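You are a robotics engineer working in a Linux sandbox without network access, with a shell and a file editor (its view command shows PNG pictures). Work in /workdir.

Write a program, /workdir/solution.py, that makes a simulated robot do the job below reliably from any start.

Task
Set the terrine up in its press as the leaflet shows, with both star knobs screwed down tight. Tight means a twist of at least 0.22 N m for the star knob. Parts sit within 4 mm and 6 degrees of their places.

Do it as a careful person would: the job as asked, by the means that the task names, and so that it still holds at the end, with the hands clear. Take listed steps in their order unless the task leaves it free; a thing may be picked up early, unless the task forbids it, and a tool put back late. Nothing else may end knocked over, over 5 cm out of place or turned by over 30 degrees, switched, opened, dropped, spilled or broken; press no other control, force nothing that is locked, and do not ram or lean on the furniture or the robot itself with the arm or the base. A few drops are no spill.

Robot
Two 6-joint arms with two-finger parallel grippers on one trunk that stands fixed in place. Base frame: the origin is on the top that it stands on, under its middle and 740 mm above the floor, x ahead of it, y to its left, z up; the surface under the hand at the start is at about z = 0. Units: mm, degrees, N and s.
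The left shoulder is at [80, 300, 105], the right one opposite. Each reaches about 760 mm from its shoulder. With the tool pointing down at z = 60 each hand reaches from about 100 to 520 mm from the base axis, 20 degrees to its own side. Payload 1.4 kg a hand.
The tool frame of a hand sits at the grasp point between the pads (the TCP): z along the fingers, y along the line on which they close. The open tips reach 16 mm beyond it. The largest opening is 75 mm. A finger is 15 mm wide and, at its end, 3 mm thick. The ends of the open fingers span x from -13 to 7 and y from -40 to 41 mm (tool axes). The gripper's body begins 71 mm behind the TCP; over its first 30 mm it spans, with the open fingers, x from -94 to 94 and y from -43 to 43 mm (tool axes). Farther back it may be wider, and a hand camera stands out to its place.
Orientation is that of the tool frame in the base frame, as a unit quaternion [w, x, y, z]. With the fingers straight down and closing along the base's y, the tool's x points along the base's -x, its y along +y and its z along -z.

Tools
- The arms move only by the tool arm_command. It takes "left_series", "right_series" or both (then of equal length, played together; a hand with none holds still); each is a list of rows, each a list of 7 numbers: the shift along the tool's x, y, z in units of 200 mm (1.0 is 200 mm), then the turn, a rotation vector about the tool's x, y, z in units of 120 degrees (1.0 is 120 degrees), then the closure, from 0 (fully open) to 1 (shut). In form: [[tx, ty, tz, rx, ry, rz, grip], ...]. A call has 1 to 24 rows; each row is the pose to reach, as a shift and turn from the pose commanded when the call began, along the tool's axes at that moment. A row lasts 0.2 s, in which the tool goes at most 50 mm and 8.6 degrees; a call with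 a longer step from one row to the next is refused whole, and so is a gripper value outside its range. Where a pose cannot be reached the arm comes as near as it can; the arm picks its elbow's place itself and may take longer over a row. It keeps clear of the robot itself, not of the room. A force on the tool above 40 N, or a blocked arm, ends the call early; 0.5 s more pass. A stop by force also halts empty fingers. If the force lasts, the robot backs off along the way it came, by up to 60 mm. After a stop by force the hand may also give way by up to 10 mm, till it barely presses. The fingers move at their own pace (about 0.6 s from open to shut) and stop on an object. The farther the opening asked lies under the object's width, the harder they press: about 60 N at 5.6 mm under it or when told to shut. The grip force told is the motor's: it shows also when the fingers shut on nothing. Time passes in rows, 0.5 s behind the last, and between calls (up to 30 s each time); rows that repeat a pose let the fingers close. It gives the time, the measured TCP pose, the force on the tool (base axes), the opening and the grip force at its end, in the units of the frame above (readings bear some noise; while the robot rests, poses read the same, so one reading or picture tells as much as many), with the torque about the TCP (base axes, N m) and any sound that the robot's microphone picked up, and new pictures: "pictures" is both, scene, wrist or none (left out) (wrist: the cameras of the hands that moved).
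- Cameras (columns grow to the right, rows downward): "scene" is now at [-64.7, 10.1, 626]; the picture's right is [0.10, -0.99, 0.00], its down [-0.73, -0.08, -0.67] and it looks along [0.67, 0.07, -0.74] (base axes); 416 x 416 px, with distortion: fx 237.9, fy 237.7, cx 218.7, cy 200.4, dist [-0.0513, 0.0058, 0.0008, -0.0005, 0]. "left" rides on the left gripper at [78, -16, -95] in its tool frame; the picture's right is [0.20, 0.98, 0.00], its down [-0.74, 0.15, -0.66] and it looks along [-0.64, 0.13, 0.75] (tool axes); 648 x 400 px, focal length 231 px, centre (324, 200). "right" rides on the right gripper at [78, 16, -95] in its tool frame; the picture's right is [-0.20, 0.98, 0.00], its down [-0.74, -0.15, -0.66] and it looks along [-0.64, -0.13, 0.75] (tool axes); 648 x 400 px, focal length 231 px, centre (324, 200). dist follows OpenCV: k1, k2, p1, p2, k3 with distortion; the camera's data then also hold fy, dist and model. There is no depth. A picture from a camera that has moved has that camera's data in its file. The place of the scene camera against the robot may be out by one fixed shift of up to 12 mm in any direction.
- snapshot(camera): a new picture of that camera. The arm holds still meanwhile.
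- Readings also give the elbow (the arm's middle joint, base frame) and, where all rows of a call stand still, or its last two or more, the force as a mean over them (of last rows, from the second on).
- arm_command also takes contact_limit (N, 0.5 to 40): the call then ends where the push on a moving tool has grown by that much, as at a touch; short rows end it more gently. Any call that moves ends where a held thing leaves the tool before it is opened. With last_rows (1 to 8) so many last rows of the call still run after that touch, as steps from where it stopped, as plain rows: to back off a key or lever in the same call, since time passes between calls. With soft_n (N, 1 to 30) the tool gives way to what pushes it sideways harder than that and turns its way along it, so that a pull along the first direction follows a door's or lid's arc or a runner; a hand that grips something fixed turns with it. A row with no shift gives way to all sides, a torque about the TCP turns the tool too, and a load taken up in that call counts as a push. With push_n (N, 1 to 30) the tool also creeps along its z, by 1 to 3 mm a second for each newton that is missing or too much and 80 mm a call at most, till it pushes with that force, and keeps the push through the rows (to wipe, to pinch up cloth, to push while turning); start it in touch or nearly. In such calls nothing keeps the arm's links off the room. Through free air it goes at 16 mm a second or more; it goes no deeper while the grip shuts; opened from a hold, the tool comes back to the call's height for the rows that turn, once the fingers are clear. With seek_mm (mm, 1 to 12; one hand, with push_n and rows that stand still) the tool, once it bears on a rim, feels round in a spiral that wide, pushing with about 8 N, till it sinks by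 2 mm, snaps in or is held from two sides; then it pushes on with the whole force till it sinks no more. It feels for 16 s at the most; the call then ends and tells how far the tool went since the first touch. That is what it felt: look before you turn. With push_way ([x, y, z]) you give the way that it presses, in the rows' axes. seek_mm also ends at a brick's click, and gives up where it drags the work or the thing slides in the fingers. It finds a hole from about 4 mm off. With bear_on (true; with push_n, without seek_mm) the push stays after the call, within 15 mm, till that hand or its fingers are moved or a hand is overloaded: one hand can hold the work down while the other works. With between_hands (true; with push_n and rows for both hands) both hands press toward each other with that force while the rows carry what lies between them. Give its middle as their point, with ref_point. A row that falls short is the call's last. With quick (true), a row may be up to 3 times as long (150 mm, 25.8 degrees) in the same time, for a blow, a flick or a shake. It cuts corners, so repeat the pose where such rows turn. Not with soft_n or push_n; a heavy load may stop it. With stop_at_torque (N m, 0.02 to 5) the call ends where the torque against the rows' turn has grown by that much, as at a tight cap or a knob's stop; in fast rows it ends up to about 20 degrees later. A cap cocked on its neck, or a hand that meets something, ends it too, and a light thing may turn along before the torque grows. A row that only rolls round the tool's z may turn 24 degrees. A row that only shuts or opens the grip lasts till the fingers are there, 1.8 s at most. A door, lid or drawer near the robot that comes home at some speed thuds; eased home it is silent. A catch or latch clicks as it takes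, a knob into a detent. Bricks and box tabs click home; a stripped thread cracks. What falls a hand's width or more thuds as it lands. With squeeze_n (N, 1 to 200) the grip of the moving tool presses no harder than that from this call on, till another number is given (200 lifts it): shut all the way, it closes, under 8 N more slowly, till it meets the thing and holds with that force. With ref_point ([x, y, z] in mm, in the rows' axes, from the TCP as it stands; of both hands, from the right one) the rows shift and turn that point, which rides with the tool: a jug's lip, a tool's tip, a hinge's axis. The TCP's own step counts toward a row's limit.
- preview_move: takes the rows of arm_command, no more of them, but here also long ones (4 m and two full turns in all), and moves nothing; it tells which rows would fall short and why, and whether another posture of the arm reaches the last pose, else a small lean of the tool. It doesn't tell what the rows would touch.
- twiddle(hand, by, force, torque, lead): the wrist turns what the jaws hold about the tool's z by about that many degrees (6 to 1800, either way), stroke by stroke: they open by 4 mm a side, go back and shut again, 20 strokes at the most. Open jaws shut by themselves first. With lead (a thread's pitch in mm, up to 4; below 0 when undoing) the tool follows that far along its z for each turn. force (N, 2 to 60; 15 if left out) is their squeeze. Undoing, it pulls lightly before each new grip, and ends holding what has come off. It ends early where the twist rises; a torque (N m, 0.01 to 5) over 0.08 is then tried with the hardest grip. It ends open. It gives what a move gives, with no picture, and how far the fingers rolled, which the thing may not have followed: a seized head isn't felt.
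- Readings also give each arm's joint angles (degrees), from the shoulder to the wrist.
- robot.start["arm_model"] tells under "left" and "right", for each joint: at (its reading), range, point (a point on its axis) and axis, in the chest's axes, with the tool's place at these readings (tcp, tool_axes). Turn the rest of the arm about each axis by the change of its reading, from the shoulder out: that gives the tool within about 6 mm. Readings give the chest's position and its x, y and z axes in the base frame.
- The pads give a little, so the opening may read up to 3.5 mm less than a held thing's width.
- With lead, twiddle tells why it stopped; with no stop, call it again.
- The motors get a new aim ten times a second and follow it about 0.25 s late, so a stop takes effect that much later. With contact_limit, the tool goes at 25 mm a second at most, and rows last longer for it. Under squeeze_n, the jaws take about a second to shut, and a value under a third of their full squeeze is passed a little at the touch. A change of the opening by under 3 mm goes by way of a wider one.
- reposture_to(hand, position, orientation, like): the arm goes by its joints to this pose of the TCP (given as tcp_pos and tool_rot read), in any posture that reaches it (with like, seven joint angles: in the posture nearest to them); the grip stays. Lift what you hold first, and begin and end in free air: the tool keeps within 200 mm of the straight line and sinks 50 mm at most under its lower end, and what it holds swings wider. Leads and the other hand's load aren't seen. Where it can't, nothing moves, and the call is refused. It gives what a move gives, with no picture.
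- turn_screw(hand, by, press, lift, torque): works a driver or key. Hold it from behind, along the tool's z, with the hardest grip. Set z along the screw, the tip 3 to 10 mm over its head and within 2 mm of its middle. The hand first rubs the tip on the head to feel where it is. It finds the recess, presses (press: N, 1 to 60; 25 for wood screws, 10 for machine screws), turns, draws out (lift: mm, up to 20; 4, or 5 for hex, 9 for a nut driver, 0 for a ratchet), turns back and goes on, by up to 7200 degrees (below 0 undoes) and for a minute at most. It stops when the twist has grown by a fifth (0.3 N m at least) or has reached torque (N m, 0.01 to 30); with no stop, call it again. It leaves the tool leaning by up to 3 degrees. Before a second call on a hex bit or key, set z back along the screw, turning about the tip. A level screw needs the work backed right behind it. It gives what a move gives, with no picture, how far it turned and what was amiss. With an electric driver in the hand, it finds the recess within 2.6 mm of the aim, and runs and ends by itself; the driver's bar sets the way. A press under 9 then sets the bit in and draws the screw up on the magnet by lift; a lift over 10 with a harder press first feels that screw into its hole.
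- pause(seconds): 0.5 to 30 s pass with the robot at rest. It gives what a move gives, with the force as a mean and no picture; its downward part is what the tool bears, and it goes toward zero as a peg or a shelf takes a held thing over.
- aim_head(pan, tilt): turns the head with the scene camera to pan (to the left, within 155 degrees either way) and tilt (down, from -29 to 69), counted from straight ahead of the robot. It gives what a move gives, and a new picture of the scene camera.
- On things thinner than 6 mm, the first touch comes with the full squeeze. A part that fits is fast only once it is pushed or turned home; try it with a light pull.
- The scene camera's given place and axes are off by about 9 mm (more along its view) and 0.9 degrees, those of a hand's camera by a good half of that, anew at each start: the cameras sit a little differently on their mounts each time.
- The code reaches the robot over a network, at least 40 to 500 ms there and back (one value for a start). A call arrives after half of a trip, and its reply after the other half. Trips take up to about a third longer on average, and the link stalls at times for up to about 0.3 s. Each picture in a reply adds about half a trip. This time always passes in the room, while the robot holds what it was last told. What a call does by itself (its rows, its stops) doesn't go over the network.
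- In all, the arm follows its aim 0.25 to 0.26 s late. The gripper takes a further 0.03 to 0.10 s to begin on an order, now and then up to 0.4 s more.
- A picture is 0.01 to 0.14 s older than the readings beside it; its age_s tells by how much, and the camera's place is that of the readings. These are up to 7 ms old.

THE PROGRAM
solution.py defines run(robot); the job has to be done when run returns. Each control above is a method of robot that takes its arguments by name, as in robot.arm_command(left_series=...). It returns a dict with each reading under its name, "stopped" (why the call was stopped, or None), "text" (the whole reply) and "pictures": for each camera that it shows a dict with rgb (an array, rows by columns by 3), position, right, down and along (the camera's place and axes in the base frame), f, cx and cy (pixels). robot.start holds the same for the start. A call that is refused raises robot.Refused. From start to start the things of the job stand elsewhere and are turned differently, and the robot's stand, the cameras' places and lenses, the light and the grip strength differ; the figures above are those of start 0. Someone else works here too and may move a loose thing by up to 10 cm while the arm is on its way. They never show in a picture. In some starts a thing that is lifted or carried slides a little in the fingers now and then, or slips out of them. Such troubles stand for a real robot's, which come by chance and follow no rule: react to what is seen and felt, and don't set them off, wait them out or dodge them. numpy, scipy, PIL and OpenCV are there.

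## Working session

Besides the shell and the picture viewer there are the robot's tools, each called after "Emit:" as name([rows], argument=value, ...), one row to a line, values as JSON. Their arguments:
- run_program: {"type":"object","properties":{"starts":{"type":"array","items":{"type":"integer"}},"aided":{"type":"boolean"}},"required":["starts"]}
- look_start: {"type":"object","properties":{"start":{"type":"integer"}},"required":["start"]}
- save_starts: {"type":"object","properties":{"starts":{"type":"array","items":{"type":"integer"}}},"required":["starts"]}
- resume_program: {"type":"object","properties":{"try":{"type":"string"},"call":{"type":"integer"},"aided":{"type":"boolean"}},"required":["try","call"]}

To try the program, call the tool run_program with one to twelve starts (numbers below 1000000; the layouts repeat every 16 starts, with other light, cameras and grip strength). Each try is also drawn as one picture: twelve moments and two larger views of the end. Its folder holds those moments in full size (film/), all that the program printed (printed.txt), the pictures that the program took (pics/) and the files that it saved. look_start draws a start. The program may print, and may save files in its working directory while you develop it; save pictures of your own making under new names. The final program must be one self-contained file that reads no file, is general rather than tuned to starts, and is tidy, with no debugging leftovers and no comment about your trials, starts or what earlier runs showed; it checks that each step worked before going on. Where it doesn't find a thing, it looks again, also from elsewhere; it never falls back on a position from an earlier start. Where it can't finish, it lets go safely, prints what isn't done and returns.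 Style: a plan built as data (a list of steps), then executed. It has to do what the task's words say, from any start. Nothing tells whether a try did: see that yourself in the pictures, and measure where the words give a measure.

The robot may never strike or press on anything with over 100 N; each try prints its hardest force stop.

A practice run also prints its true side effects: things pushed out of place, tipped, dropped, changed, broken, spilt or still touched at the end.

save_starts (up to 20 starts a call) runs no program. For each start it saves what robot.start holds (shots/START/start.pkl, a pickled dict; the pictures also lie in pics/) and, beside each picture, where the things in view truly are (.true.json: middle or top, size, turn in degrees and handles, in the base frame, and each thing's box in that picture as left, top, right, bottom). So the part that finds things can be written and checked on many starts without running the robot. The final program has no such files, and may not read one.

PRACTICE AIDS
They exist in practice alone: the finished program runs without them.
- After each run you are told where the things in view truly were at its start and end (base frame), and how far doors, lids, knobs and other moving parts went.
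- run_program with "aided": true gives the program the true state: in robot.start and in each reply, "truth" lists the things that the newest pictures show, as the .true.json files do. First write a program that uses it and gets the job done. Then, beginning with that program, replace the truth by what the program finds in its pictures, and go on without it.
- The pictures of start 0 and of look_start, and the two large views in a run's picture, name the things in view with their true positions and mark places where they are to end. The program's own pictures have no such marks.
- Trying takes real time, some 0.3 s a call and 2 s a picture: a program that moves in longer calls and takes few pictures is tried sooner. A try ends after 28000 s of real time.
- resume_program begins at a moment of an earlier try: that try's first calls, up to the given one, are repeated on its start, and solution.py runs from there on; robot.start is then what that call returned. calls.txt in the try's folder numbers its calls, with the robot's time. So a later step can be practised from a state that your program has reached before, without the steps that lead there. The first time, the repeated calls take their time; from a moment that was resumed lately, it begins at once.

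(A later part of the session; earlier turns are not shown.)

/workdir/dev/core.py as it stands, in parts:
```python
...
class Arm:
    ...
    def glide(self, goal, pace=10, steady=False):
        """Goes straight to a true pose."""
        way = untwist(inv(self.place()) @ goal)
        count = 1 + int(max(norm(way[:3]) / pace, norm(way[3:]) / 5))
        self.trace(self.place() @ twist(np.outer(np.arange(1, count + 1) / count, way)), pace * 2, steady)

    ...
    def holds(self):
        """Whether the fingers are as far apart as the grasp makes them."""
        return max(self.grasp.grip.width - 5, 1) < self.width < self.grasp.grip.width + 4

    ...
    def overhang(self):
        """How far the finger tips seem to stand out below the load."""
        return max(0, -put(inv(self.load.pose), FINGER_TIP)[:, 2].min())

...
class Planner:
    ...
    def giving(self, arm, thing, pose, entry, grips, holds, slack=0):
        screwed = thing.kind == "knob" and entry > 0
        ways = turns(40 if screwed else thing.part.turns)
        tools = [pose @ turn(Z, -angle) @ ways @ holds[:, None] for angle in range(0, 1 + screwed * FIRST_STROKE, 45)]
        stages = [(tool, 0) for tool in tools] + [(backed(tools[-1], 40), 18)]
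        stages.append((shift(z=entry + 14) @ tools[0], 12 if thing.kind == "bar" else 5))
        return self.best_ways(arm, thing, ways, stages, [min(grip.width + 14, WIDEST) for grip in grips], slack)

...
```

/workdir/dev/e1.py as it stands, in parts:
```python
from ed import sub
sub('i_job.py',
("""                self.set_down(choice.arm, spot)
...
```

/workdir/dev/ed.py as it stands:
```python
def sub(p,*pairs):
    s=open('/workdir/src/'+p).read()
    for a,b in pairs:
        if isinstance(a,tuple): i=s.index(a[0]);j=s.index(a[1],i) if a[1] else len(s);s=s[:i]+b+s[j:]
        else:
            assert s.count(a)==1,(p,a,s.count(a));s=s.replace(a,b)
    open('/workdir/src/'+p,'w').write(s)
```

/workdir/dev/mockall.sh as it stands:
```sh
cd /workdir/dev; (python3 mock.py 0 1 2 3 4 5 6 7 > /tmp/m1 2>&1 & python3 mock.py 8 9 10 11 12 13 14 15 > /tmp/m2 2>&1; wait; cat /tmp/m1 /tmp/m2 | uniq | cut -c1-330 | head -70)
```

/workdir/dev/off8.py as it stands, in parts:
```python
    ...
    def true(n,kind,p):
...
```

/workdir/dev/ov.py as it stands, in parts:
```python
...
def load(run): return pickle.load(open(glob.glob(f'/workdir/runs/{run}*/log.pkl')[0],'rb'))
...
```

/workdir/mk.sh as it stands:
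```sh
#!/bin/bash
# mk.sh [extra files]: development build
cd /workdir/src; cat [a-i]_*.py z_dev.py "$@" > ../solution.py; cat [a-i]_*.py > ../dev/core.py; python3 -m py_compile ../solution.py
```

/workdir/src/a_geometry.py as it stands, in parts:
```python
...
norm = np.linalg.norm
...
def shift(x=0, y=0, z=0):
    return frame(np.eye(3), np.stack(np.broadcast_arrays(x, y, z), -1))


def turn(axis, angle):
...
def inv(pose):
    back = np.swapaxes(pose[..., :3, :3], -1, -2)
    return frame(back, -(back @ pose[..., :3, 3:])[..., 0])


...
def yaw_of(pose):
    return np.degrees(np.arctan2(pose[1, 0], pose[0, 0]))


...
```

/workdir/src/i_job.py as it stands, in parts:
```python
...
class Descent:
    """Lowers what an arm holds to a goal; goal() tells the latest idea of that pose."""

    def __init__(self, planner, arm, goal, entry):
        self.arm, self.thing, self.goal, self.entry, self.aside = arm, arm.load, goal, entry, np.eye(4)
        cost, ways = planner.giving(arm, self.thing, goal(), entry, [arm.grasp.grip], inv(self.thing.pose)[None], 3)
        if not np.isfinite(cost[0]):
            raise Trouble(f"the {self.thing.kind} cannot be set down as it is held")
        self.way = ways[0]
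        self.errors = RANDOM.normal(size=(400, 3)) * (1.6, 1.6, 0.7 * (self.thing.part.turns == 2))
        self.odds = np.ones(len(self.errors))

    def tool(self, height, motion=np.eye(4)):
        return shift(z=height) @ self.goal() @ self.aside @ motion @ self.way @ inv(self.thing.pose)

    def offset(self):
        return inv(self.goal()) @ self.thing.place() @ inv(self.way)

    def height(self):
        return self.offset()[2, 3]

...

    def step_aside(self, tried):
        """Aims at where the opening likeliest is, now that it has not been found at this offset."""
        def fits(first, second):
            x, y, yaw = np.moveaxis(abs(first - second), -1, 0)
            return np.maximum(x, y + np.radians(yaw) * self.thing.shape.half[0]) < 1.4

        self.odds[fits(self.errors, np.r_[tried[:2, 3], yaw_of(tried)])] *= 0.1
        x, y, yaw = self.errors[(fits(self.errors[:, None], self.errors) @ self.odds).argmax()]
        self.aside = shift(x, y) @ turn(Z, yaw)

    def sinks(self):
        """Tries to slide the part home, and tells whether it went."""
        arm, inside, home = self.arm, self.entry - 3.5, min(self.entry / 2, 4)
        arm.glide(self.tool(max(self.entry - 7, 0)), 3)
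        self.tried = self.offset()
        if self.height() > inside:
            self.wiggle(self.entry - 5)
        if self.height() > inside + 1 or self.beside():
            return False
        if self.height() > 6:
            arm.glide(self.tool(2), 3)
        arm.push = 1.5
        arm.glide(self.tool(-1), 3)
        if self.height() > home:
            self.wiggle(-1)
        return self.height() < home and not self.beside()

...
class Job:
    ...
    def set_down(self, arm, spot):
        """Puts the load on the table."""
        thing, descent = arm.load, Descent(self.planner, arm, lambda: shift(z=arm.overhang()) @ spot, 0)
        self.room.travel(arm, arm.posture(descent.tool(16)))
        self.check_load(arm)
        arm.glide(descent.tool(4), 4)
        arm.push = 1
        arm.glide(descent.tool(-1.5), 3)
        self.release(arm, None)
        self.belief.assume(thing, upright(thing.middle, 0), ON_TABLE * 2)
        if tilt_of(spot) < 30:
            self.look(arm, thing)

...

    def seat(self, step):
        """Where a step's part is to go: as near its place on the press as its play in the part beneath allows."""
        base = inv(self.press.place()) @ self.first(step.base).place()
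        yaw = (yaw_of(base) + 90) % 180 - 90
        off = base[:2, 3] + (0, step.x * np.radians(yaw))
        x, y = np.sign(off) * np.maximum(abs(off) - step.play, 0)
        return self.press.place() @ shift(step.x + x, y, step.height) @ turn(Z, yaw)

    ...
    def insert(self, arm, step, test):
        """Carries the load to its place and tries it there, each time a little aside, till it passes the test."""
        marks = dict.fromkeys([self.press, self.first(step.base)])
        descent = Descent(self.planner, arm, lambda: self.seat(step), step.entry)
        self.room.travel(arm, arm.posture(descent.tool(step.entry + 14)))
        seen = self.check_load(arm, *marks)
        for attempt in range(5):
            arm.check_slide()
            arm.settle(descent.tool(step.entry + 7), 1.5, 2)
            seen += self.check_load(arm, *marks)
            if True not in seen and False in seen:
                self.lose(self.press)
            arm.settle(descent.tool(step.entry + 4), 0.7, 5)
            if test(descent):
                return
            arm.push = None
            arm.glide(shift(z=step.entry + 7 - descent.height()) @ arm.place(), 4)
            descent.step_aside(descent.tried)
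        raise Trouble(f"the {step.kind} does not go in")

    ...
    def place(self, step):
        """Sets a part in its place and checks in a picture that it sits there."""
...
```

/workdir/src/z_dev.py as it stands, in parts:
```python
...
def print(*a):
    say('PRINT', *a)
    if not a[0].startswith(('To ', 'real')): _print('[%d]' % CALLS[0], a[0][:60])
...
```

```bash
cd /workdir; cat > dev/off10.py <<'EOF'
from ov import *
import re,collections
num=lambda s:np.array([float(x) for x in re.findall(r'-?\d+\.?\d*',s)])
S=collections.defaultdict(list);bars=[]
for d in sorted(glob.glob('/workdir/runs/018*/')+glob.glob('/workdir/runs/02[01345]*/')):
    if not os.path.exists(d+'say.txt'): continue
    seq=[];kind=None;tries=0
    for l in open(d+'say.txt'):
        m=re.match(r'\[(\d+)\] +obs \w+ (\w+)\*',l)
        if m: kind=m[2]
        m=re.match(r'\[(\d+)\] +mv (\S+) \[([^\]]*)\] F \[([^\]]*)\]',l)
        if m:
            if 'settle' in m[2]: seq=[('settle',num(m[3]))]
            elif 'sinks' in m[2]: seq.append((m[2].split('.')[-1],num(m[3])))
            elif 'release' in m[2] and seq and kind!='knob': S[kind].append(seq+[('rel',num(m[3]))]);seq=[]
        if 'ASIDE' in l and kind=='bar': bars.append((d.split('/')[-2],l.split(']')[0][1:],[(w[0],p[[0,1,2,4,5]].tolist()) for w,p in seq]))
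rms=lambda a:np.sqrt(np.mean(np.square(a),0)).round(2)
for k,V in S.items():
    print(k,len(V),'wiggled',sum(any(w=='wiggle' for w,p in s) for s in V))
    for n in (4,5):
        W=[s for s in V if len(s)==n and not any(w=='wiggle' for w,p in s)]
        if W:
            A=np.array([[p[:3] for w,p in s] for s in W]);print('  ',n,len(W),'z',A[...,2].mean(0).round(1),'lateral',rms(norm(A[...,:2],axis=-1)),'step',rms(norm(np.diff(A[...,:2],axis=1),axis=-1)))
for b in bars: print(*b)
EOF
./py dev/off10.py | cut -c1-250
```

```text
tray 69 wiggled 5
   4 64 z [12.2  1.8 -0.7 -0.1] lateral [0.89 1.14 1.44 1.36] step [1.53 1.64 0.62]
mould 67 wiggled 1
   4 5 z [20.3  5.2 -0.8 -0.4] lateral [0.85 1.53 2.07 1.97] step [1.93 1.58 0.62]
   5 61 z [19.9  7.9  2.1  0.3  0.8] lateral [1.12 1.25 1.26 1.16 1.13] step [1.72 1.8  1.58 0.54]
plate 78 wiggled 28
   4 8 z [19.   5.2  0.4  0.6] lateral [1.46 1.22 1.82 1.98] step [1.51 1.65 0.72]
   5 42 z [18.5  7.3  1.8  0.3  0.6] lateral [0.88 0.84 1.04 1.12 1.04] step [1.18 1.35 1.54 0.52]
block 130 wiggled 21
   4 109 z [11.4  0.7 -0.7 -0.3] lateral [1.07 1.05 1.05 1.05] step [1.54 1.41 0.63]
bar 61 wiggled 34
   5 27 z [28.  16.8  1.9  0.   0.3] lateral [0.92 0.91 1.07 0.92 1.02] step [1.45 1.22 1.3  0.56]
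018_start48 374 [('s', [-0.1, -1.8, 25.9, 0.3, -0.1]), ('g', [-1.9, -2.2, 24.4, -0.2, 0.1]), ('w', [-0.8, -2.4, 23.7, -0.7, -0.2])]
018_start56 180 [('s', [-0.3, -1.1, 27.6, 0.1, -0.2]), ('g', [5.1, 0.3, 25.2, -1.7, 0.3]), ('w', [2.9, 0.4, 23.1, -1.1, -0.0])]
018_start56 192 [('s', [0.5, 0.5, 28.2, -0.1, -0.1]), ('g', [4.1, -1.4, 26.4, -2.2, -0.4]), ('w', [3.5, 1.0, 23.4, -1.1, -0.3])]
018_start56 202 [('s', [0.1, 0.3, 27.8, 0.1, -0.3]), ('g', [4.4, -1.4, 25.2, -1.8, -0.3]), ('w', [3.2, 1.0, 23.1, -1.1, -0.0])]
018_start56 214 [('s', [2.0, -0.6, 27.6, -0.5, -0.3]), ('g', [6.1, -0.1, 26.6, -2.6, -0.1]), ('w', [4.4, 2.0, 24.1, -1.6, 0.1])]
018_start56 226 [('s', [0.7, 2.1, 26.3, -0.1, -0.1]), ('g', [5.4, -0.9, 25.5, -1.9, -0.3]), ('w', [3.1, 1.2, 22.6, -1.0, 0.0])]
018_start56 238 [('s', [1.0, 1.3, 28.2, -0.2, -0.0]), ('g', [4.5, -1.4, 25.1, -1.7, -0.2]), ('w', [3.3, 0.7, 24.0, -1.3, -0.3])]
018_start56 247 [('s', [-0.1, -0.1, 27.8, -0.4, -0.1]), ('g', [4.7, -0.2, 24.9, -1.8, -0.2]), ('w', [3.7, 1.7, 23.3, -1.1, 0.0])]
018_start56 259 [('s', [-0.6, 0.2, 28.6, -0.2, -0.2]), ('g', [5.3, -0.9, 19.8, -1.3, -0.1]), ('g', [5.8, -1.1, 14.5, -2.8, -0.3]), ('g', [5.1, -0.9, 5.0, -1.6, -0.2]), ('w', [13.7, 0.7, 5.0, -3.1, 0.2])]
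018_start57 217 [('s', [-3.3, -11.7, 27.5, 0.4, 1.5]), ('g', [-5.1, -14.7, 25.3, 0.3, 1.7]), ('w', [-7.1, -14.5, 21.6, 1.0, 1.9])]
020_start71 179 [('s', [-0.9, 0.2, 31.7, 0.4, 0.1]), ('g', [-0.0, -2.1, 25.2, 0.9, 0.2]), ('w', [-3.6, -2.0, 24.9, 1.0, -0.3])]
020_start71 186 [('s', [-0.1, -0.1, 26.4, -0.1, 0.2]), ('g', [-0.6, -1.0, 25.0, 0.5, 0.1]), ('w', [-3.9, -2.4, 24.6, 1.2, -0.2])]
020_start71 194 [('s', [0.3, 1.3, 28.5, -0.0, 0.0]), ('g', [0.0, 1.0, 25.1, 0.4, -0.0]), ('w', [-2.6, -0.2, 24.5, 0.5, -0.3])]
020_start71 205 [('s', [-0.3, -0.1, 24.9, -0.1, -0.6]), ('g', [1.0, -2.5, 25.8, 0.5, -0.5]), ('w', [-0.5, -3.1, 25.3, 0.5, -0.8])]
020_start71 216 [('s', [1.2, 0.2, 25.6, -0.2, -0.7]), ('g', [-0.1, 0.2, 26.3, 0.4, -0.7]), ('w', [-1.5, -0.3, 26.5, 0.6, -0.5])]
020_start71 248 [('s', [-0.1, 0.2, 28.0, -0.1, -0.0]), ('g', [-0.5, -0.7, 25.7, 0.5, 0.0]), ('w', [-4.2, -2.0, 26.2, 1.3, -0.2])]
020_start71 259 [('s', [-0.7, 0.6, 28.5, -0.0, -0.1]), ('g', [0.8, -1.4, 25.4, 0.5, 0.2]), ('w', [-2.3, -0.3, 25.6, 0.9, -0.2])]
020_start71 270 [('s', [-0.3, -1.0, 25.7, 0.3, 0.5]), ('g', [-1.6, -0.4, 25.9, 0.7, 0.1]), ('w', [-5.7, -0.6, 25.9, 1.3, -0.2])]
020_start71 281 [('s', [-0.7, 1.8, 26.5, -0.2, 0.1]), ('g', [0.4, -0.3, 26.3, 0.4, 0.2]), ('w', [-4.6, -0.0, 26.3, 1.1, -0.0])]
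020_start71 292 [('s', [-0.3, -1.4, 27.1, 0.1, 0.3]), ('g', [-2.5, -0.2, 26.4, 0.8, 0.2]), ('w', [-5.0, -2.8, 26.6, 1.5, -0.1])]
020_start71 337 [('s', [-2.8, -1.3, 28.6, 0.2, -0.2]), ('g', [-0.7, -2.6, 28.3, 1.0, 0.1]), ('w', [-2.4, 0.3, 27.7, 1.3, -0.6])]
020_start71 348 [('s', [-1.9, -2.1, 29.7, 0.5, 0.1]), ('g', [-0.9, -3.3, 29.8, 1.1, 0.3]), ('w', [-5.0, -1.8, 29.5, 1.6, -0.3])]
020_start71 360 [('s', [0.7, -0.9, 25.9, -0.1, 0.2]), ('g', [-1.4, -0.2, 25.0, 0.7, 0.1]), ('w', [-4.3, -1.8, 25.3, 1.1, 0.0])]
020_start71 371 [('s', [1.6, 3.8, 25.8, -0.3, -0.1]), ('g', [2.0, 1.3, 24.6, 0.3, -0.0]), ('w', [-2.3, -0.6, 24.6, 1.1, -0.3])]
020_start71 382 [('s', [0.4, 0.1, 27.2, -0.1, 0.4]), ('g', [-0.4, -1.8, 25.2, 0.6, 0.4]), ('w', [-4.0, -3.1, 25.6, 1.3, -0.1])]
020_start71 419 [('s', [0.2, 1.4, 27.2, -0.0, 0.2]), ('g', [0.0, -0.3, 25.7, 0.4, 0.1]), ('w', [-3.2, -1.2, 25.9, 1.1, -0.4])]
020_start71 431 [('s', [-2.0, -2.4, 29.1, 0.3, -0.5]), ('g', [-1.5, -3.1, 28.3, 1.1, -0.5]), ('w', [-6.0, -1.8, 28.1, 1.3, -1.1])]
020_start71 442 [('s', [-1.8, -0.3, 28.3, 0.2, -0.4]), ('g', [-1.0, -1.8, 27.3, 0.5, -0.4]), ('w', [-5.7, -0.3, 26.9, 1.3, -0.9])]
020_start71 450 [('s', [-0.5, 0.9, 29.7, 0.2, 0.2]), ('g', [-2.5, -0.6, 27.7, 0.7, 0.3]), ('w', [-5.4, -0.2, 27.3, 1.2, 0.1])]
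020_start71 459 [('s', [-0.0, 0.6, 27.8, 0.0, -0.3]), ('g', [-2.4, 0.5, 27.3, 0.5, -0.6]), ('w', [-4.9, -1.6, 27.0, 1.3, -0.8])]
020_start71 494 [('s', [0.4, 0.6, 27.3, -0.1, 0.0]), ('g', [-0.4, -0.6, 27.0, 0.7, -0.0]), ('w', [-5.4, -1.2, 27.0, 1.5, -0.5])]
020_start71 505 [('s', [1.3, 1.0, 27.6, -0.0, -0.6]), ('g', [-1.0, 1.0, 26.6, 0.5, -0.7]), ('w', [-4.9, -0.8, 26.7, 1.4, -0.9])]
020_start71 516 [('s', [0.9, 0.6, 26.5, -0.1, 0.5]), ('g', [-1.9, 0.9, 26.4, 0.9, -0.1]), ('w', [-5.4, -0.6, 26.5, 1.1, -0.1])]
020_start71 523 [('s', [1.0, -0.6, 27.6, 0.1, -0.6]), ('g', [1.0, -1.1, 27.2, 0.7, -0.5]), ('w', [-2.4, -1.1, 26.5, 1.2, -0.9])]
020_start71 534 [('s', [1.1, -1.4, 27.3, -0.1, 0.8]), ('g', [-0.7, -0.7, 26.8, 0.6, 0.5]), ('w', [-3.4, 0.7, 26.6, 1.1, 0.4])]
020_start71 577 [('s', [0.0, 0.2, 28.8, -0.1, 0.3]), ('g', [0.3, -1.4, 26.8, 0.6, 0.2]), ('w', [-5.1, -0.8, 27.0, 1.4, -0.2])]
020_start71 588 [('s', [1.4, -0.1, 28.2, 0.1, 0.3]), ('g', [-0.6, 0.6, 26.9, 0.5, 0.1]), ('w', [-3.7, -0.3, 27.0, 1.2, 0.0])]
020_start71 599 [('s', [-0.4, -0.7, 27.4, 0.0, -0.5]), ('g', [1.3, -3.0, 27.0, 0.6, -0.3]), ('w', [-2.7, -2.0, 27.3, 1.0, -0.7])]
020_start71 608 [('s', [0.7, -0.8, 27.7, 0.2, -0.4]), ('g', [0.3, -0.8, 27.2, 0.7, -0.4]), ('w', [-0.6, -2.6, 27.0, 0.7, -0.6])]
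020_start71 619 [('s', [-0.1, 0.8, 26.2, -0.1, 0.5]), ('g', [-0.2, -0.1, 28.3, 0.6, 0.7]), ('w', [-1.4, 1.0, 27.9, 0.8, 0.7])]
020_start71 654 [('s', [-0.7, -1.0, 26.5, 0.1, 0.1]), ('g', [-1.5, -0.4, 26.6, 0.7, -0.0]), ('w', [-3.7, -0.9, 27.0, 1.0, 0.0])]
020_start71 663 [('s', [1.4, -0.2, 27.9, -0.1, 0.2]), ('g', [0.8, -1.0, 27.0, 0.5, 0.2]), ('w', [-2.4, -1.0, 27.3, 1.0, -0.2])]
020_start71 674 [('s', [-0.8, 1.7, 27.6, 0.1, -0.1]), ('g', [0.7, 0.3, 27.8, 0.6, 0.4]), ('w', [-2.8, 1.1, 27.9, 0.7, -0.0])]
020_start71 685 [('s', [0.8, -0.4, 27.4, 0.1, -0.5]), ('g', [-0.2, -0.5, 28.2, 0.6, -0.6]), ('w', [-1.8, 1.7, 27.9, 0.8, -0.5])]
020_start71 696 [('s', [-0.9, 1.4, 27.7, 0.2, -0.4]), ('g', [0.5, -0.0, 28.3, 0.7, 0.1]), ('w', [-1.3, 3.0, 27.8, 0.6, -0.1])]
020_start71 731 [('s', [-0.3, 0.1, 28.7, -0.3, -0.2]), ('g', [-0.5, -2.0, 27.2, 0.7, 0.0]), ('w', [-4.4, -0.3, 26.2, 0.9, -0.2])]
020_start71 743 [('s', [-1.3, -0.2, 25.4, -0.1, 0.1]), ('g', [0.5, -1.8, 26.7, 0.7, 0.4]), ('w', [-3.1, -0.3, 27.0, 1.1, -0.2])]
020_start71 754 [('s', [-0.8, 0.2, 26.9, 0.0, 0.3]), ('g', [-0.6, -0.3, 26.4, 0.5, 0.1]), ('w', [-4.1, -1.0, 26.6, 0.9, 0.2])]
020_start71 762 [('s', [-0.4, 0.4, 28.7, 0.3, -0.5]), ('g', [-2.2, -0.2, 27.7, 0.7, -0.7]), ('w', [-3.9, -1.5, 27.0, 0.9, -0.5])]
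020_start71 773 [('s', [0.3, 2.2, 26.9, -0.2, -0.6]), ('g', [0.6, 0.7, 27.2, 0.5, -0.5]), ('w', [-3.4, 2.2, 27.2, 0.7, -0.4])]
020_start71 822 [('s', [0.7, -0.3, 29.3, 0.1, 0.2]), ('g', [-1.6, -1.3, 24.6, 0.4, -0.3]), ('w', [-3.1, -1.8, 24.8, 1.0, -0.4])]
020_start71 830 [('s', [0.3, 0.6, 29.0, 0.1, 0.2]), ('g', [0.5, -0.1, 24.9, 0.3, 0.3]), ('w', [-1.8, -1.6, 25.3, 0.9, -0.1])]
020_start71 841 [('s', [-1.8, 0.7, 25.5, -0.1, -0.0]), ('g', [-0.9, -0.5, 25.1, 0.4, 0.1]), ('w', [-3.4, -0.1, 25.0, 0.8, -0.5])]
020_start71 849 [('s', [-0.2, 1.3, 26.6, -0.0, -0.2]), ('g', [-2.5, 0.7, 24.8, 0.7, -0.2]), ('w', [-2.8, -0.3, 25.4, 0.7, -0.4])]
020_start71 860 [('s', [1.0, 1.7, 29.3, 0.1, -0.1]), ('g', [-0.8, 0.8, 24.7, 0.5, -0.4]), ('w', [-3.1, -0.5, 24.8, 0.7, -0.6])]
021_start72 211 [('s', [-0.4, -0.5, 27.9, 0.2, 0.2]), ('g', [-0.7, 0.7, 27.1, -1.1, -0.3]), ('w', [-0.1, -0.2, 22.7, -0.5, 0.2])]
021_start72 222 [('s', [-5.9, -1.2, 27.6, 1.3, 0.2]), ('g', [-6.6, -1.8, 22.4, 0.9, -0.1]), ('w', [-6.6, -1.8, 23.3, 0.7, -0.2])]
021_start72 234 [('s', [-5.5, -1.9, 27.7, 1.3, -0.1]), ('g', [-6.5, -2.8, 22.0, 1.0, -0.1]), ('w', [-6.3, -3.0, 22.8, 1.1, -0.0])]
021_start72 246 [('s', [-7.4, -2.1, 27.0, 1.6, -0.2]), ('g', [-8.5, -3.0, 25.6, 1.2, -0.4]), ('w', [-8.6, -4.3, 21.3, 1.3, 0.3])]
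021_start72 281 [('s', [0.5, -0.2, 28.0, -0.2, 0.0]), ('g', [0.9, 0.5, 24.8, -1.2, -0.1]), ('w', [2.0, 3.5, 26.2, -1.2, 0.4])]
021_start72 292 [('s', [-0.2, -0.0, 28.8, 0.1, -0.3]), ('g', [0.6, -2.1, 25.0, -0.9, -0.6]), ('w', [2.7, -0.2, 25.7, -1.5, 0.1])]
021_start72 300 [('s', [-0.2, -0.5, 27.0, -0.0, -0.3]), ('g', [-0.1, -0.8, 25.1, -1.0, -0.1]), ('w', [3.3, 1.4, 26.6, -1.4, 0.4])]
021_start72 312 [('s', [-0.3, 0.0, 28.4, -0.0, 0.5]), ('g', [0.5, 0.9, 25.2, -1.1, 0.5]), ('w', [2.1, 3.1, 25.9, -1.6, 1.2])]
021_start72 323 [('s', [-2.8, 1.4, 27.8, 0.4, 0.0]), ('g', [-1.2, -0.1, 25.2, -1.3, -0.3]), ('w', [0.3, 2.6, 25.2, -1.0, 0.1])]
021_start72 363 [('s', [-0.5, 0.5, 28.4, -0.1, -0.1]), ('g', [0.4, -0.1, 26.1, -1.1, 0.0]), ('w', [4.0, 1.9, 26.4, -2.0, 0.5])]
021_start72 371 [('s', [0.2, 1.4, 27.4, -0.3, 0.0]), ('g', [0.6, 0.9, 26.3, -1.4, -0.0]), ('w', [3.6, 2.7, 27.3, -1.9, 0.4])]
021_start72 383 [('s', [0.0, -0.3, 27.5, 0.0, -0.4]), ('g', [0.8, -2.5, 26.6, -1.4, -0.6]), ('w', [4.6, 1.6, 27.9, -1.9, 0.2])]
021_start72 391 [('s', [-0.6, -1.9, 27.5, -0.2, 0.3]), ('g', [0.1, -1.8, 26.8, -1.2, 0.2]), ('w', [3.4, -0.5, 27.4, -2.0, 0.6])]
021_start72 400 [('s', [0.5, 0.9, 27.1, -0.2, 0.8]), ('g', [0.7, 0.3, 26.8, -1.2, 0.7]), ('w', [4.3, 3.8, 27.3, -1.7, 1.4])]
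021_start78 193 [('s', [0.3, 1.3, 26.3, -0.0, 0.1]), ('g', [0.9, 1.9, 19.5, -0.3, -0.2]), ('g', [1.6, 1.8, 14.1, -1.3, 0.1]), ('g', [1.6, 0.7, 4.6, -0.7, 0.1]), ('w', [0.7, 1.1, 4.9, -0.9, -0.0])]
021_start78 207 [('s', [1.0, 0.6, 31.6, -0.1, -0.1]), ('g', [-0.4, 1.6, 16.7, 0.0, -0.1]), ('g', [3.4, 0.6, 9.0, -0.9, -0.3]), ('g', [-0.2, 2.0, 6.8, -0.6, 0.1]), ('w', [0.7, 1.5, 6.8, -1.1, -0.0])]
021_start78 221 [('s', [0.6, 1.7, 22.5, 0.1, 0.5]), ('g', [1.1, 1.3, 15.2, 0.0, 0.2]), ('g', [2.4, 1.5, 11.2, -1.3, 0.1]), ('g', [2.0, 0.5, 5.2, -0.8, 0.1]), ('w', [0.2, 1.4, 5.2, -1.0, 0.2])]
023_start56 420 [('s', [0.3, 0.4, 27.5, 0.0, 0.0]), ('g', [0.3, -1.0, 26.7, -1.3, -0.1]), ('w', [5.1, -1.6, 19.1, -1.0, 0.1]), ('g', [5.7, -2.4, 16.7, -3.1, -0.1]), ('g', [5.8, -1.3, 15.3, -3.0, 0.0]), ('w', [5.8, -1.7, 15.1, -3.0, -0.0])]
023_start56 431 [('s', [-0.8, 0.1, 27.4, 0.1, -0.1]), ('g', [0.5, 1.2, 27.1, -1.3, 0.3]), ('w', [1.9, -1.5, 26.0, -1.2, -0.0])]
023_start56 442 [('s', [-0.9, -1.0, 28.3, 0.0, -0.4]), ('g', [-0.0, -0.0, 27.1, -1.6, -0.2]), ('w', [1.4, -2.7, 26.1, -1.2, -0.2])]
023_start56 453 [('s', [-0.3, -0.8, 28.7, -0.3, 0.5]), ('g', [0.4, 0.4, 27.2, -1.2, 0.7]), ('w', [1.6, -1.2, 27.0, -1.5, 1.2])]
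023_start56 464 [('s', [0.5, 0.2, 28.7, -0.6, 0.7]), ('g', [1.2, 1.2, 27.6, -1.9, 0.7]), ('w', [2.5, -0.3, 26.9, -1.6, 0.6])]
023_start63 412 [('s', [0.4, -1.3, 28.4, -0.3, 0.2]), ('g', [-2.2, 0.1, 24.3, 0.9, 0.2]), ('w', [-3.6, -0.4, 23.2, 1.1, 0.1])]
023_start63 419 [('s', [-0.4, -0.6, 27.4, 0.1, 0.0]), ('g', [-0.8, -0.2, 23.7, 0.5, 0.1]), ('w', [-3.5, 0.0, 23.5, 0.7, 0.3])]
023_start63 430 [('s', [-0.5, 1.1, 27.5, 0.2, 0.3]), ('g', [-0.7, 1.9, 24.3, 0.9, 0.0]), ('w', [-2.1, 1.2, 24.7, 0.8, 0.2])]
023_start63 439 [('s', [0.6, 0.2, 27.8, 0.0, -0.5]), ('g', [-1.1, 1.6, 24.4, 1.0, -0.4]), ('w', [-1.3, 1.2, 24.4, 0.9, -0.5])]
023_start63 451 [('s', [-0.1, 0.1, 28.8, 0.4, -0.5]), ('g', [-1.2, 1.6, 25.9, 1.2, -0.2]), ('w', [-2.5, -0.2, 24.9, 1.4, -0.2])]
```

```bash
cd /workdir; ls runs/026_start105/pics | grep png | sed -n 55,100p | tr '\n' ' '; python3 -c "
import json;d=json.load(open('/workdir/shots/0/pics/000_scene.true.json'))
for t in d['things'][:9]: print(t)" | cut -c1-250
```

```text
250_left.png 260_left.png 270_left.png 273_left.png 279_left.png 284_scene.png 285_scene.png 286_scene.png 290_left.png 293_left.png 298_left.png 300_left.png 302_left.png 313_left.png 315_left.png 317_left.png 324_left.png 328_left.png 330_left.png 340_left.png 342_left.png 344_left.png 425_left.png 427_left.png 434_left.png 436_left.png 438_left.png 450_left.png 452_left.png 454_left.png {'name': 'terrine press', 'centre': [380.0, 17.0, 67.0], 'size': [270.0, 116.0, 134.0], 'yaw': -2.0, 'tilt': 0, 'foot_top_z': [0.0, 134.0], 'box': [204, 169, 251, 268]}
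{'name': 'drip tray', 'centre': [287.0, 258.0, 10.0], 'size': [190.0, 85.0, 20.0], 'yaw': 164.0, 'tilt': 0, 'foot_top_z': [0.0, 20.0], 'box': [114, 214, 174, 276]}
{'name': 'terrine mould', 'centre': [557.0, 241.0, 30.0], 'size': [160.0, 56.0, 60.0], 'yaw': -169.0, 'tilt': 0, 'foot_top_z': [0.0, 60.0], 'box': [161, 156, 181, 199]}
{'name': 'pressing plate', 'centre': [565.0, -399.0, 18.0], 'size': [151.0, 47.0, 36.0], 'yaw': 59.0, 'tilt': 0, 'foot_top_z': [0.0, 36.0], 'box': [336, 182, 358, 202]}
{'name': 'bridge bar', 'centre': [553.0, -83.0, 6.0], 'size': [266.0, 28.0, 12.0], 'yaw': -92.0, 'tilt': 0, 'foot_top_z': [0.0, 12.0], 'box': [224, 182, 299, 197]}
{'name': 'pusher block', 'centre': [465.0, -233.0, 20.0], 'size': [25.0, 25.0, 40.0], 'yaw': -140.0, 'tilt': 0, 'foot_top_z': [0.0, 40.0], 'box': [303, 202, 314, 215]}
{'name': 'pusher block', 'centre': [399.0, -230.0, 20.0], 'size': [25.0, 25.0, 40.0], 'yaw': 143.0, 'tilt': 0, 'foot_top_z': [0.0, 40.0], 'box': [305, 218, 316, 231]}
{'name': 'star knob', 'centre': [405.0, -93.0, 12.0], 'size': [42.0, 40.0, 24.0], 'yaw': -155.0, 'tilt': 0, 'foot_top_z': [0.0, 24.0], 'box': [260, 214, 272, 227]}
{'name': 'star knob', 'centre': [290.0, -199.0, 12.0], 'size': [42.0, 40.0, 24.0], 'yaw': -136.0, 'tilt': 0, 'foot_top_z': [0.0, 24.0], 'box': [296, 248, 312, 263]}
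```

```bash
cd /workdir; ls runs/026_start105/pics | grep png | sed -n 44,56p | tr '\n' ' '; python3 - <<'EOF'
import cv2,numpy as np,glob,os
d='/workdir/runs/026_start105/pics/'
fs=[f for f in sorted(glob.glob(d+'*_left.png')) if 205<=int(os.path.basename(f)[:3])<=318]
T=[]
for f in fs[:16]:
    im=cv2.imread(f)[:300,124:524].copy();cv2.putText(im,os.path.basename(f),(5,20),0,0.6,(0,255,255),2);T.append(im)
while len(T)%4:T.append(T[0]*0)
cv2.imwrite('/workdir/v/b105.png',np.vstack([np.hstack(T[i:i+4]) for i in range(0,len(T),4)]))
EOF
```

```text
179_right.png 182_right.png 184_right.png 193_right.png 200_left.png 202_left.png 207_left.png 210_left.png 213_left.png 226_left.png 239_left.png 250_left.png 260_left.png 
```

View /workdir/v/b105.png

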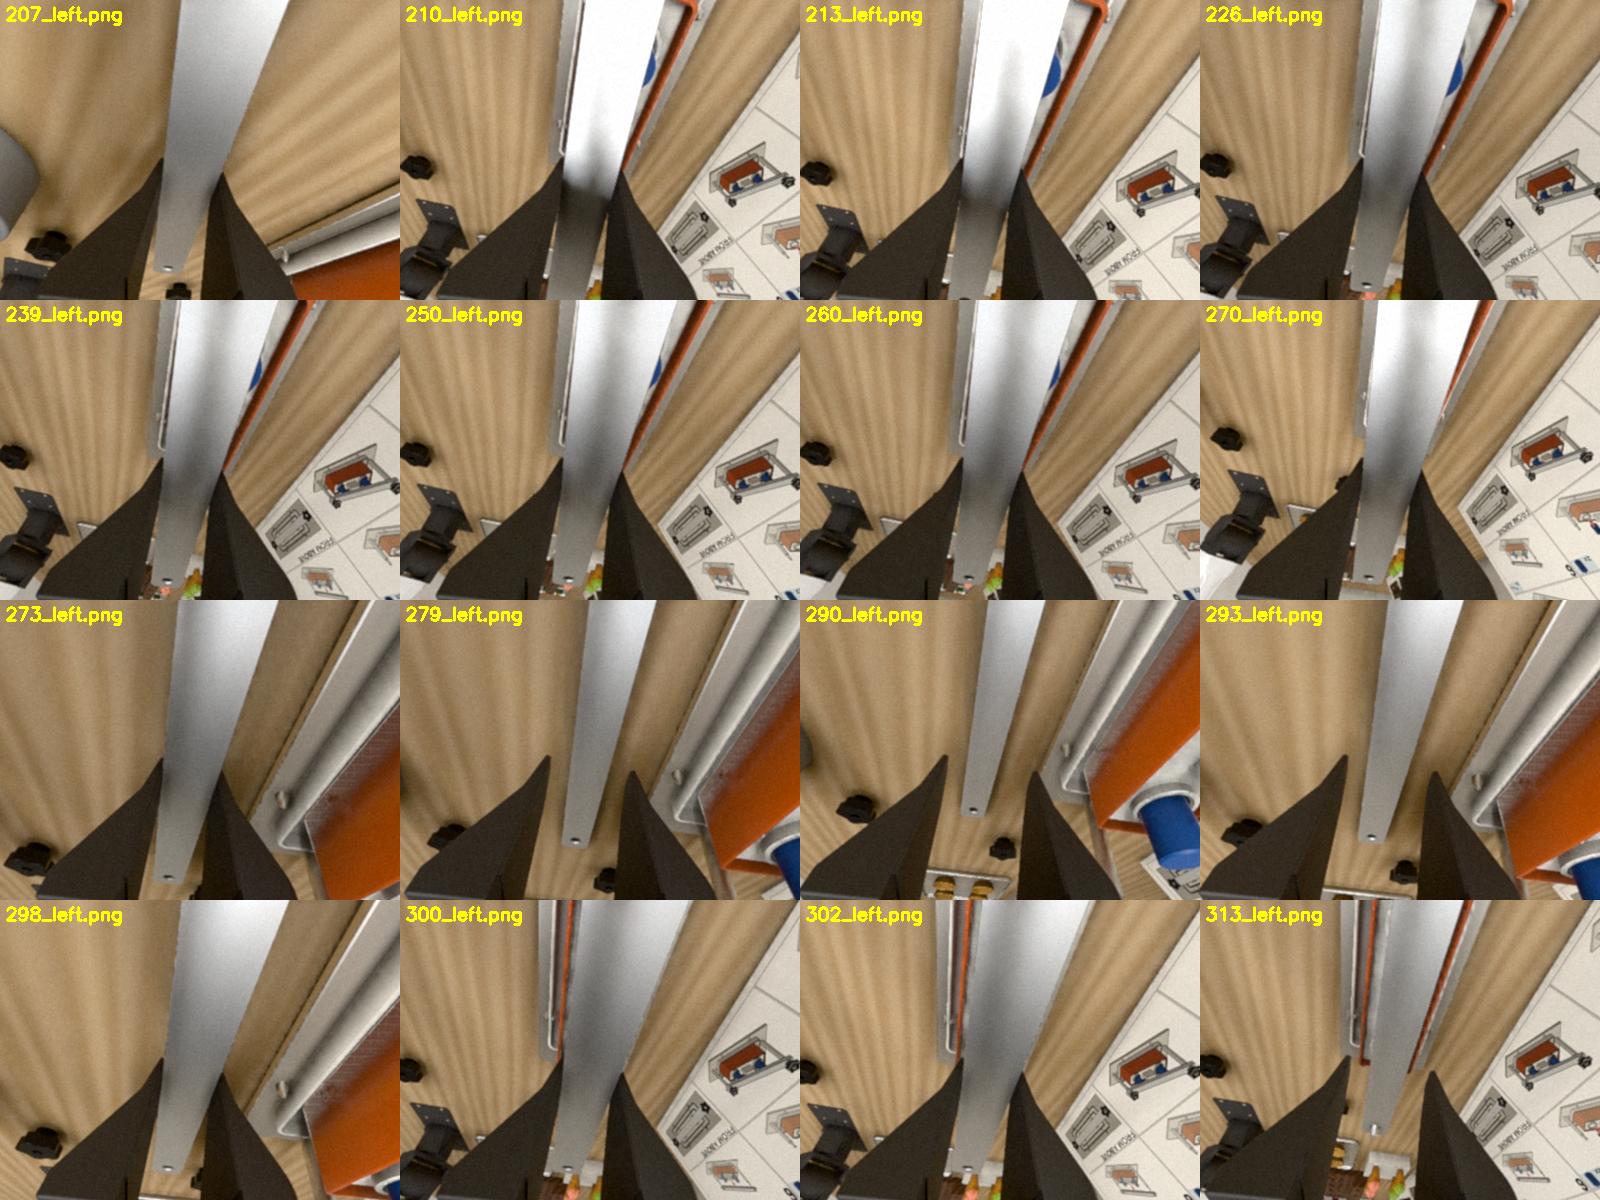

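```bash
cd /workdir; cat > dev/off11.py <<'EOF'
from ov import *
rows=pickle.load(open('/workdir/dev/off8.pkl','rb'))
for k in ('mould','plate','block'):
    R=[r for r in rows if r['kind']==k and r['post'] is not None]
    x=lambda r:np.array([48*np.sign(r['b'][0])*(k=='block'),0])
    A=np.array([(norm(r['t']-x(r)),norm(r['post']-x(r))) for r in R]);A=A[np.argsort(-A[:,0])]
    print(k,len(A),'by true',A[:12].round(1).tolist());A=A[np.argsort(-A[:,1])];print('   by post',A[:12].round(1).tolist())
for r in rows:
    if r['kind']=='block' and norm(r['t']-(48*np.sign(r['b'][0]),0))>2.9: print(r['d'],r['h'],'cam',r['cam'].round(),'b',r['b'].round(1),'t',r['t'].round(1),'post',r['post'] if r['post'] is None else r['post'].round(1),{k:(a.round(1).tolist(),b if b is None else b.round(1).tolist()) for k,(a,b) in r['base'].items() if k!='block'})
EOF
./py dev/off11.py | cut -c1-300
```

```text
mould 30 by true [[3.2, 1.1], [2.2, 1.7], [2.2, 1.5], [2.2, 0.8], [2.2, 1.2], [2.2, 1.2], [2.2, 1.1], [2.0, 1.8], [1.4, 0.8], [1.4, 1.2], [1.4, 0.8], [1.4, 1.6]]
   by post [[1.0, 2.6], [1.0, 1.9], [2.0, 1.8], [1.4, 1.8], [2.2, 1.7], [1.0, 1.7], [1.4, 1.6], [0.0, 1.5], [0.0, 1.5], [2.2, 1.5], [1.0, 1.2], [1.4, 1.2]]
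plate 29 by true [[3.2, 2.2], [3.2, 1.3], [2.8, 1.1], [2.2, 1.7], [2.2, 2.1], [2.2, 0.9], [2.2, 2.2], [2.0, 2.7], [2.0, 1.0], [1.4, 1.3], [1.4, 1.8], [1.4, 1.4]]
   by post [[1.0, 2.8], [0.0, 2.7], [2.0, 2.7], [2.2, 2.2], [3.2, 2.2], [1.0, 2.1], [2.2, 2.1], [1.0, 1.9], [1.4, 1.8], [2.2, 1.7], [1.4, 1.4], [1.4, 1.4]]
block 55 by true [[4.2, 2.7], [3.8, 2.6], [3.4, 2.0], [3.3, 2.1], [3.0, 1.8], [2.8, 3.4], [2.8, 1.2], [2.7, 1.8], [2.6, 1.3], [2.5, 2.3], [2.4, 1.5], [2.4, 2.5]]
   by post [[2.8, 3.4], [4.2, 2.7], [3.8, 2.6], [2.4, 2.5], [2.3, 2.4], [2.5, 2.3], [2.3, 2.3], [3.3, 2.1], [3.4, 2.0], [2.7, 1.8], [1.8, 1.8], [1.2, 1.8]]
018_start48 right cam [-90. -65. 118.] b [-49.7  -1.   70.3] t [-51.   -0.8] post None {}
018_start48 right cam [-98. -71. 105.] b [47.  -2.4 70.3] t [45.1 -2.4] post None {}
018_start59 right cam [ 60. -82. 122.] b [-46.8   0.3  69.1] t [-45.  -1.] post None {}
018_start59 right cam [ 66. -88. 108.] b [48.8 -0.6 69.3] t [51. -1.] post None {}
020_start60 right cam [-58.  78. 102.] b [-49.7   0.1  70. ] t [-51.    0.2] post None {}
020_start66 right cam [-98.  78. 105.] b [47.3 -0.5 68.7] t [45.1  0.9] post None {}
021_start76 right cam [-69.  95. 109.] b [-50.1   0.7  69.8] t [-51.1   2.2] post [-49.8   1.9] {'tray': ([0.8, 0.0], [-2.0, -1.1]), 'mould': ([0.1, 1.3], [-2.0, -0.1]), 'plate': ([-2.1, 2.0], [-3.0, 0.9])}
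021_start78 left cam [-103.   43.  104.] b [-48.4   0.7  69. ] t [-51.1   1.3] post [-49.9   0.7] {'tray': ([1.5, -0.9], [0.1, -1.0]), 'mould': ([-0.9, 0.5], [-1.0, -0.1]), 'plate': ([-1.4, -0.1], [-2.0, 0.9])}
021_start78 right cam [-92. -67.  98.] b [48.   0.3 67.6] t [44.1 -1.7] post [45.4 -0.4] {'tray': ([1.5, -0.9], [0.1, -1.0]), 'mould': ([-0.9, 0.5], [-2.0, -0.1]), 'plate': ([-1.8, 0.1], [-3.0, -0.2])}
023_start58 right cam [-102.   84.    6.] b [47.4 -0.5 69.3] t [45.6 -2.2] post [46.7 -1.6] {'tray': ([0.7, -0.3], [-0.3, -1.0]), 'mould': ([-0.4, -0.3], [-1.3, -0.6]), 'plate': ([-2.0, -1.0], [-2.8, -2.2])}
025_start201 right cam [ 75. -98.  85.] b [-46.3   0.6  69.4] t [-45.    0.6] post [-46.2  -0.1] {'tray': ([-0.0, -0.8], [1.0, -0.0]), 'mould': ([1.4, 0.3], [2.0, 0.9]), 'plate': ([2.2, 0.8], [3.0, 0.9])}
```

```bash
cd /workdir; cat > dev/off12.py <<'EOF'
from ov import *
import re
NAMES = {'terrine press': 'press', 'drip tray': 'tray', 'terrine mould': 'mould', 'pressing plate': 'plate', 'bridge bar': 'bar', 'pusher block': 'block', 'star knob': 'knob'}
num=lambda s:np.array([float(x) for x in re.findall(r'-?\d+\.?\d*',s)])
for d in sorted(glob.glob('/workdir/runs/02[0-5]*/')):
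    if not os.path.exists(d+'log.pkl'): continue
    L=pickle.load(open(d+'log.pkl','rb'));O=[e for e in L if e['kind']=='obs' and e.get('truth')]
    for l in open(d+'say.txt'):
        m=re.match(r'\[(\d+)\] +SEAT (\w+) (\w+) \[([^\]]*)\](.*)',l)
        if not m: continue
        n=int(m[1]);mv=[e for e in L if e['kind']=='move' and e['n']<=n][-1]
        if 'inspect' not in mv['who']: continue
        e=[e for e in O if e['n']<=n][-1];P=[x for x in O if x['thing']=='press' and x['n']<=n][-1]['place'];p=num(m[4])
        T=[(NAMES[t['name']],*t['centre'],t['yaw']) for t in e['truth'] if t['name'] in NAMES];pr=[t for t in T if t[0]=='press']
        if not pr: continue
        a=np.radians(pr[0][4]);sg=np.sign(P[0,0]*np.cos(a)+P[1,0]*np.sin(a));R=sg*np.array([[np.cos(a),np.sin(a)],[-np.sin(a),np.cos(a)]])
        c=[(R@(np.array(t[1:3])-pr[0][1:3]),t[3]) for t in T if t[0]==m[2]]
        if c:
            t,z=min(c,key=lambda u:norm(u[0]-p[:2]));print(d.split('/')[-2],n,m[2],m[3],p,m[5],'true',t.round(1),z,'diff',(t-p[:2]).round(1))
EOF
./py dev/off12.py | cut -c1-200
```

```text
021_start78 110 plate True [-0.8 -0.2 59. ]  yaw -179.9 tilt 1.1 true [-2.  -0.1] 78.0 diff [-1.2  0.1]
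021_start78 448 knob True [117.9   0.1 122.4]  yaw 10.6 tilt 1.1 true [118.2   0.2] 134.0 diff [0.3 0.1]
021_start80 270 knob True [-118.1    0.2  122.2]  yaw -179.9 tilt 1.0 true [-118.1   -0.1] 134.0 diff [ 0.  -0.3]
021_start86 408 knob True [118.8  -0.8 121.7]  yaw 105.3 tilt 2.3 true [118.7  -0.3] 134.0 diff [-0.1  0.5]
023_start60 222 plate True [ 2.8  0.5 59.8]  yaw 179.6 tilt 0.0 true [1. 0.] 78.0 diff [-1.8 -0.5]
024_start55 294 block True [-48.6  -0.   70.2]  yaw 119.8 tilt 1.7 true [-49.   1.] 90.0 diff [-0.4  1. ]
024_start57 439 block False [46.2 -4.1 70. ]  yaw -134.5 tilt 0.4 true [45.9 -4.6] 90.0 diff [-0.3 -0.5]
025_start195 41 tray False [-2.9 24.3 17.5]  yaw 14.4 tilt 6.3 true [-3.2 23.1] 28.0 diff [-0.3 -1.2]
025_start196 60 tray False [ 2.6 -5.2 16. ]  yaw -4.8 tilt 3.6 true [ 2.1 -5. ] 27.0 diff [-0.5  0.2]
025_start197 56 tray False [15.3 27.  20. ]  yaw -8.9 tilt 0.1 true [15.2 25.9] 31.0 diff [-0.1 -1.1]
025_start201 50 tray False [31.3 -9.1 61.3]  yaw -8.1 tilt 32.1 true [25.7 -7.9] 70.0 diff [-5.6  1.2]
```

```bash
cd /workdir; cat > /tmp/e4.py <<'EOF'
import sys; sys.path.insert(0,'/workdir/dev')
from ed import sub
sub('i_job.py',
('''    """Lowers what an arm holds to a goal; goal() tells the latest idea of that pose."""
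''','''    """Lowers what an arm holds.  goal(entered) tells the latest idea of the pose to aim at, outside or in."""
'''),
('''        self.arm, self.thing, self.goal, self.entry, self.aside = arm, arm.load, goal, entry, np.eye(4)
        cost, ways = planner.giving(arm, self.thing, goal(), entry, [arm.grasp.grip], inv(self.thing.pose)[None], 3)
''','''        self.arm, self.thing, self.goal, self.entry = arm, arm.load, goal, entry
        self.aside, self.tried, self.entered = np.eye(4), np.eye(4), False
        hold = inv(self.thing.pose)
        cost, ways = planner.giving(arm, self.thing, goal(False), entry, [arm.grasp.grip], hold[None], 3)
'''),
('''shift(z=height) @ self.goal() @ self.aside''','''shift(z=height) @ self.goal(self.entered) @ self.aside'''),
('''inv(self.goal()) @ self.thing.place()''','''inv(self.goal(self.entered)) @ self.thing.place()'''),
('''    def step_aside(self, tried):
        """Aims at where the opening likeliest is, now that it has not been found at this offset."""''',
'''    def step_aside(self):
        """Aims at where the opening likeliest is, now that it has not been found where it was tried."""'''),
('''np.r_[tried[:2, 3], yaw_of(tried)]''','''np.r_[self.tried[:2, 3], yaw_of(self.tried)]'''),
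('''        self.aside = shift(x, y) @ turn(Z, yaw)
''','''        self.aside, self.entered = shift(x, y) @ turn(Z, yaw), False
'''),
('''        if self.height() > 6:
            arm.glide(self.tool(2), 3)
''','''        self.entered = True
        arm.glide(self.tool(2), 3)
'''),
('''lambda: shift(z=arm.overhang()) @ spot''','''lambda _: shift(z=arm.overhang()) @ spot'''),
('''    def seat(self, step):
        """Where a step's part is to go: as near its place on the press as its play in the part beneath allows."""
''','''    def seat(self, step, entered=False):
        """Where a step's part is aimed at: as near its place on the press as lets it enter the part beneath.

        Once it has entered, the walls guide it, and it is aimed at the very place.
        """
'''),
('''        x, y = np.sign(off) * np.maximum(abs(off) - step.play, 0)
''','''        x, y = (0, 0) if entered else np.sign(off) * np.maximum(abs(off) - step.play, 0)
'''),
('''lambda: self.seat(step), step.entry)''','''lambda entered: self.seat(step, entered), step.entry)'''),
('''descent.step_aside(descent.tried)''','''descent.step_aside()'''),
)
EOF
python3 /tmp/e4.py; ./mk.sh; bash dev/mockall.sh > /tmp/after2.txt; grep -c "both knobs are tight" /tmp/after2.txt; grep -v "both knobs\|== start" /tmp/after2.txt | head; sed -n '/^class Descent/,/^class Job/p' src/i_job.py; grep -n "goal()" src/*.py
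```

```text
16
class Descent:
    """Lowers what an arm holds.  goal(entered) tells the latest idea of the pose to aim at, outside or in."""

    def __init__(self, planner, arm, goal, entry):
        self.arm, self.thing, self.goal, self.entry = arm, arm.load, goal, entry
        self.aside, self.tried, self.entered = np.eye(4), np.eye(4), False
        hold = inv(self.thing.pose)
        cost, ways = planner.giving(arm, self.thing, goal(False), entry, [arm.grasp.grip], hold[None], 3)
        if not np.isfinite(cost[0]):
            raise Trouble(f"the {self.thing.kind} cannot be set down as it is held")
        self.way = ways[0]
        self.errors = RANDOM.normal(size=(400, 3)) * (1.6, 1.6, 0.7 * (self.thing.part.turns == 2))
        self.odds = np.ones(len(self.errors))

    def tool(self, height, motion=np.eye(4)):
        return shift(z=height) @ self.goal(self.entered) @ self.aside @ motion @ self.way @ inv(self.thing.pose)

    def offset(self):
        return inv(self.goal(self.entered)) @ self.thing.place() @ inv(self.way)

    def height(self):
        return self.offset()[2, 3]

    def beside(self):
        return norm(self.offset()[:2, 3]) > 7

    def wiggle(self, height):
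        phase = np.radians(np.arange(1, 25) * 30)
        size = 4.5 * abs(np.sin(phase / 4)) ** 0.5
        sway = size * np.sin(1.5 * phase) * 30 / max(self.thing.shape.half[0], 75)
        self.arm.trace(self.tool(height, shift(size * np.cos(phase), size * np.sin(phase)) @ turn(Z, sway)), 20)

    def step_aside(self):
        """Aims at where the opening likeliest is, now that it has not been found where it was tried."""
        def fits(first, second):
            x, y, yaw = np.moveaxis(abs(first - second), -1, 0)
            return np.maximum(x, y + np.radians(yaw) * self.thing.shape.half[0]) < 1.4

        self.odds[fits(self.errors, np.r_[self.tried[:2, 3], yaw_of(self.tried)])] *= 0.1
        x, y, yaw = self.errors[(fits(self.errors[:, None], self.errors) @ self.odds).argmax()]
        self.aside, self.entered = shift(x, y) @ turn(Z, yaw), False

    def sinks(self):
        """Tries to slide the part home, and tells whether it went."""
        arm, inside, home = self.arm, self.entry - 3.5, min(self.entry / 2, 4)
        arm.glide(self.tool(max(self.entry - 7, 0)), 3)
        self.tried = self.offset()
        if self.height() > inside:
            self.wiggle(self.entry - 5)
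        if self.height() > inside + 1 or self.beside():
            return False
        self.entered = True
        arm.glide(self.tool(2), 3)
        arm.push = 1.5
        arm.glide(self.tool(-1), 3)
        if self.height() > home:
            self.wiggle(-1)
        return self.height() < home and not self.beside()

    def bites(self):
        """Tries to start a knob on its thread, and tells whether it then withstands a light pull."""
        arm = self.arm
        arm.glide(self.tool(2), 3)
        self.tried, arm.push = self.offset(), 2
        self.wiggle(0)
        arm.trace(self.tool(-1, turn(Z, np.linspace(0, -FIRST_STROKE, 16)[1:])), 30)
        low, arm.push = self.height(), None
        arm.glide(self.tool(low + 6, turn(Z, -FIRST_STROKE)), 3)
        return self.height() < low + 2.5


class Job:
```

```bash
cd /workdir; cat src/[a-i]_*.py > solution.py; awk 'length>120' solution.py | wc -l; timeout 400 python3 dev/smoke.py 2>&1 | tail -3 | cut -c1-200; mkdir -p old/src_027; cp src/* old/src_027/; cp solution.py old/solution_027.py; diff old/solution_026.py solution.py | wc -l
```

```text
0
To place the tray: the press is not where it was thought to be.
To place the tray: the press is not where it was thought to be.
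Not done: place the tray, place the mould, place the plate, place the block, place the block, place the bar, fasten the knob, fasten the knob.
65
```

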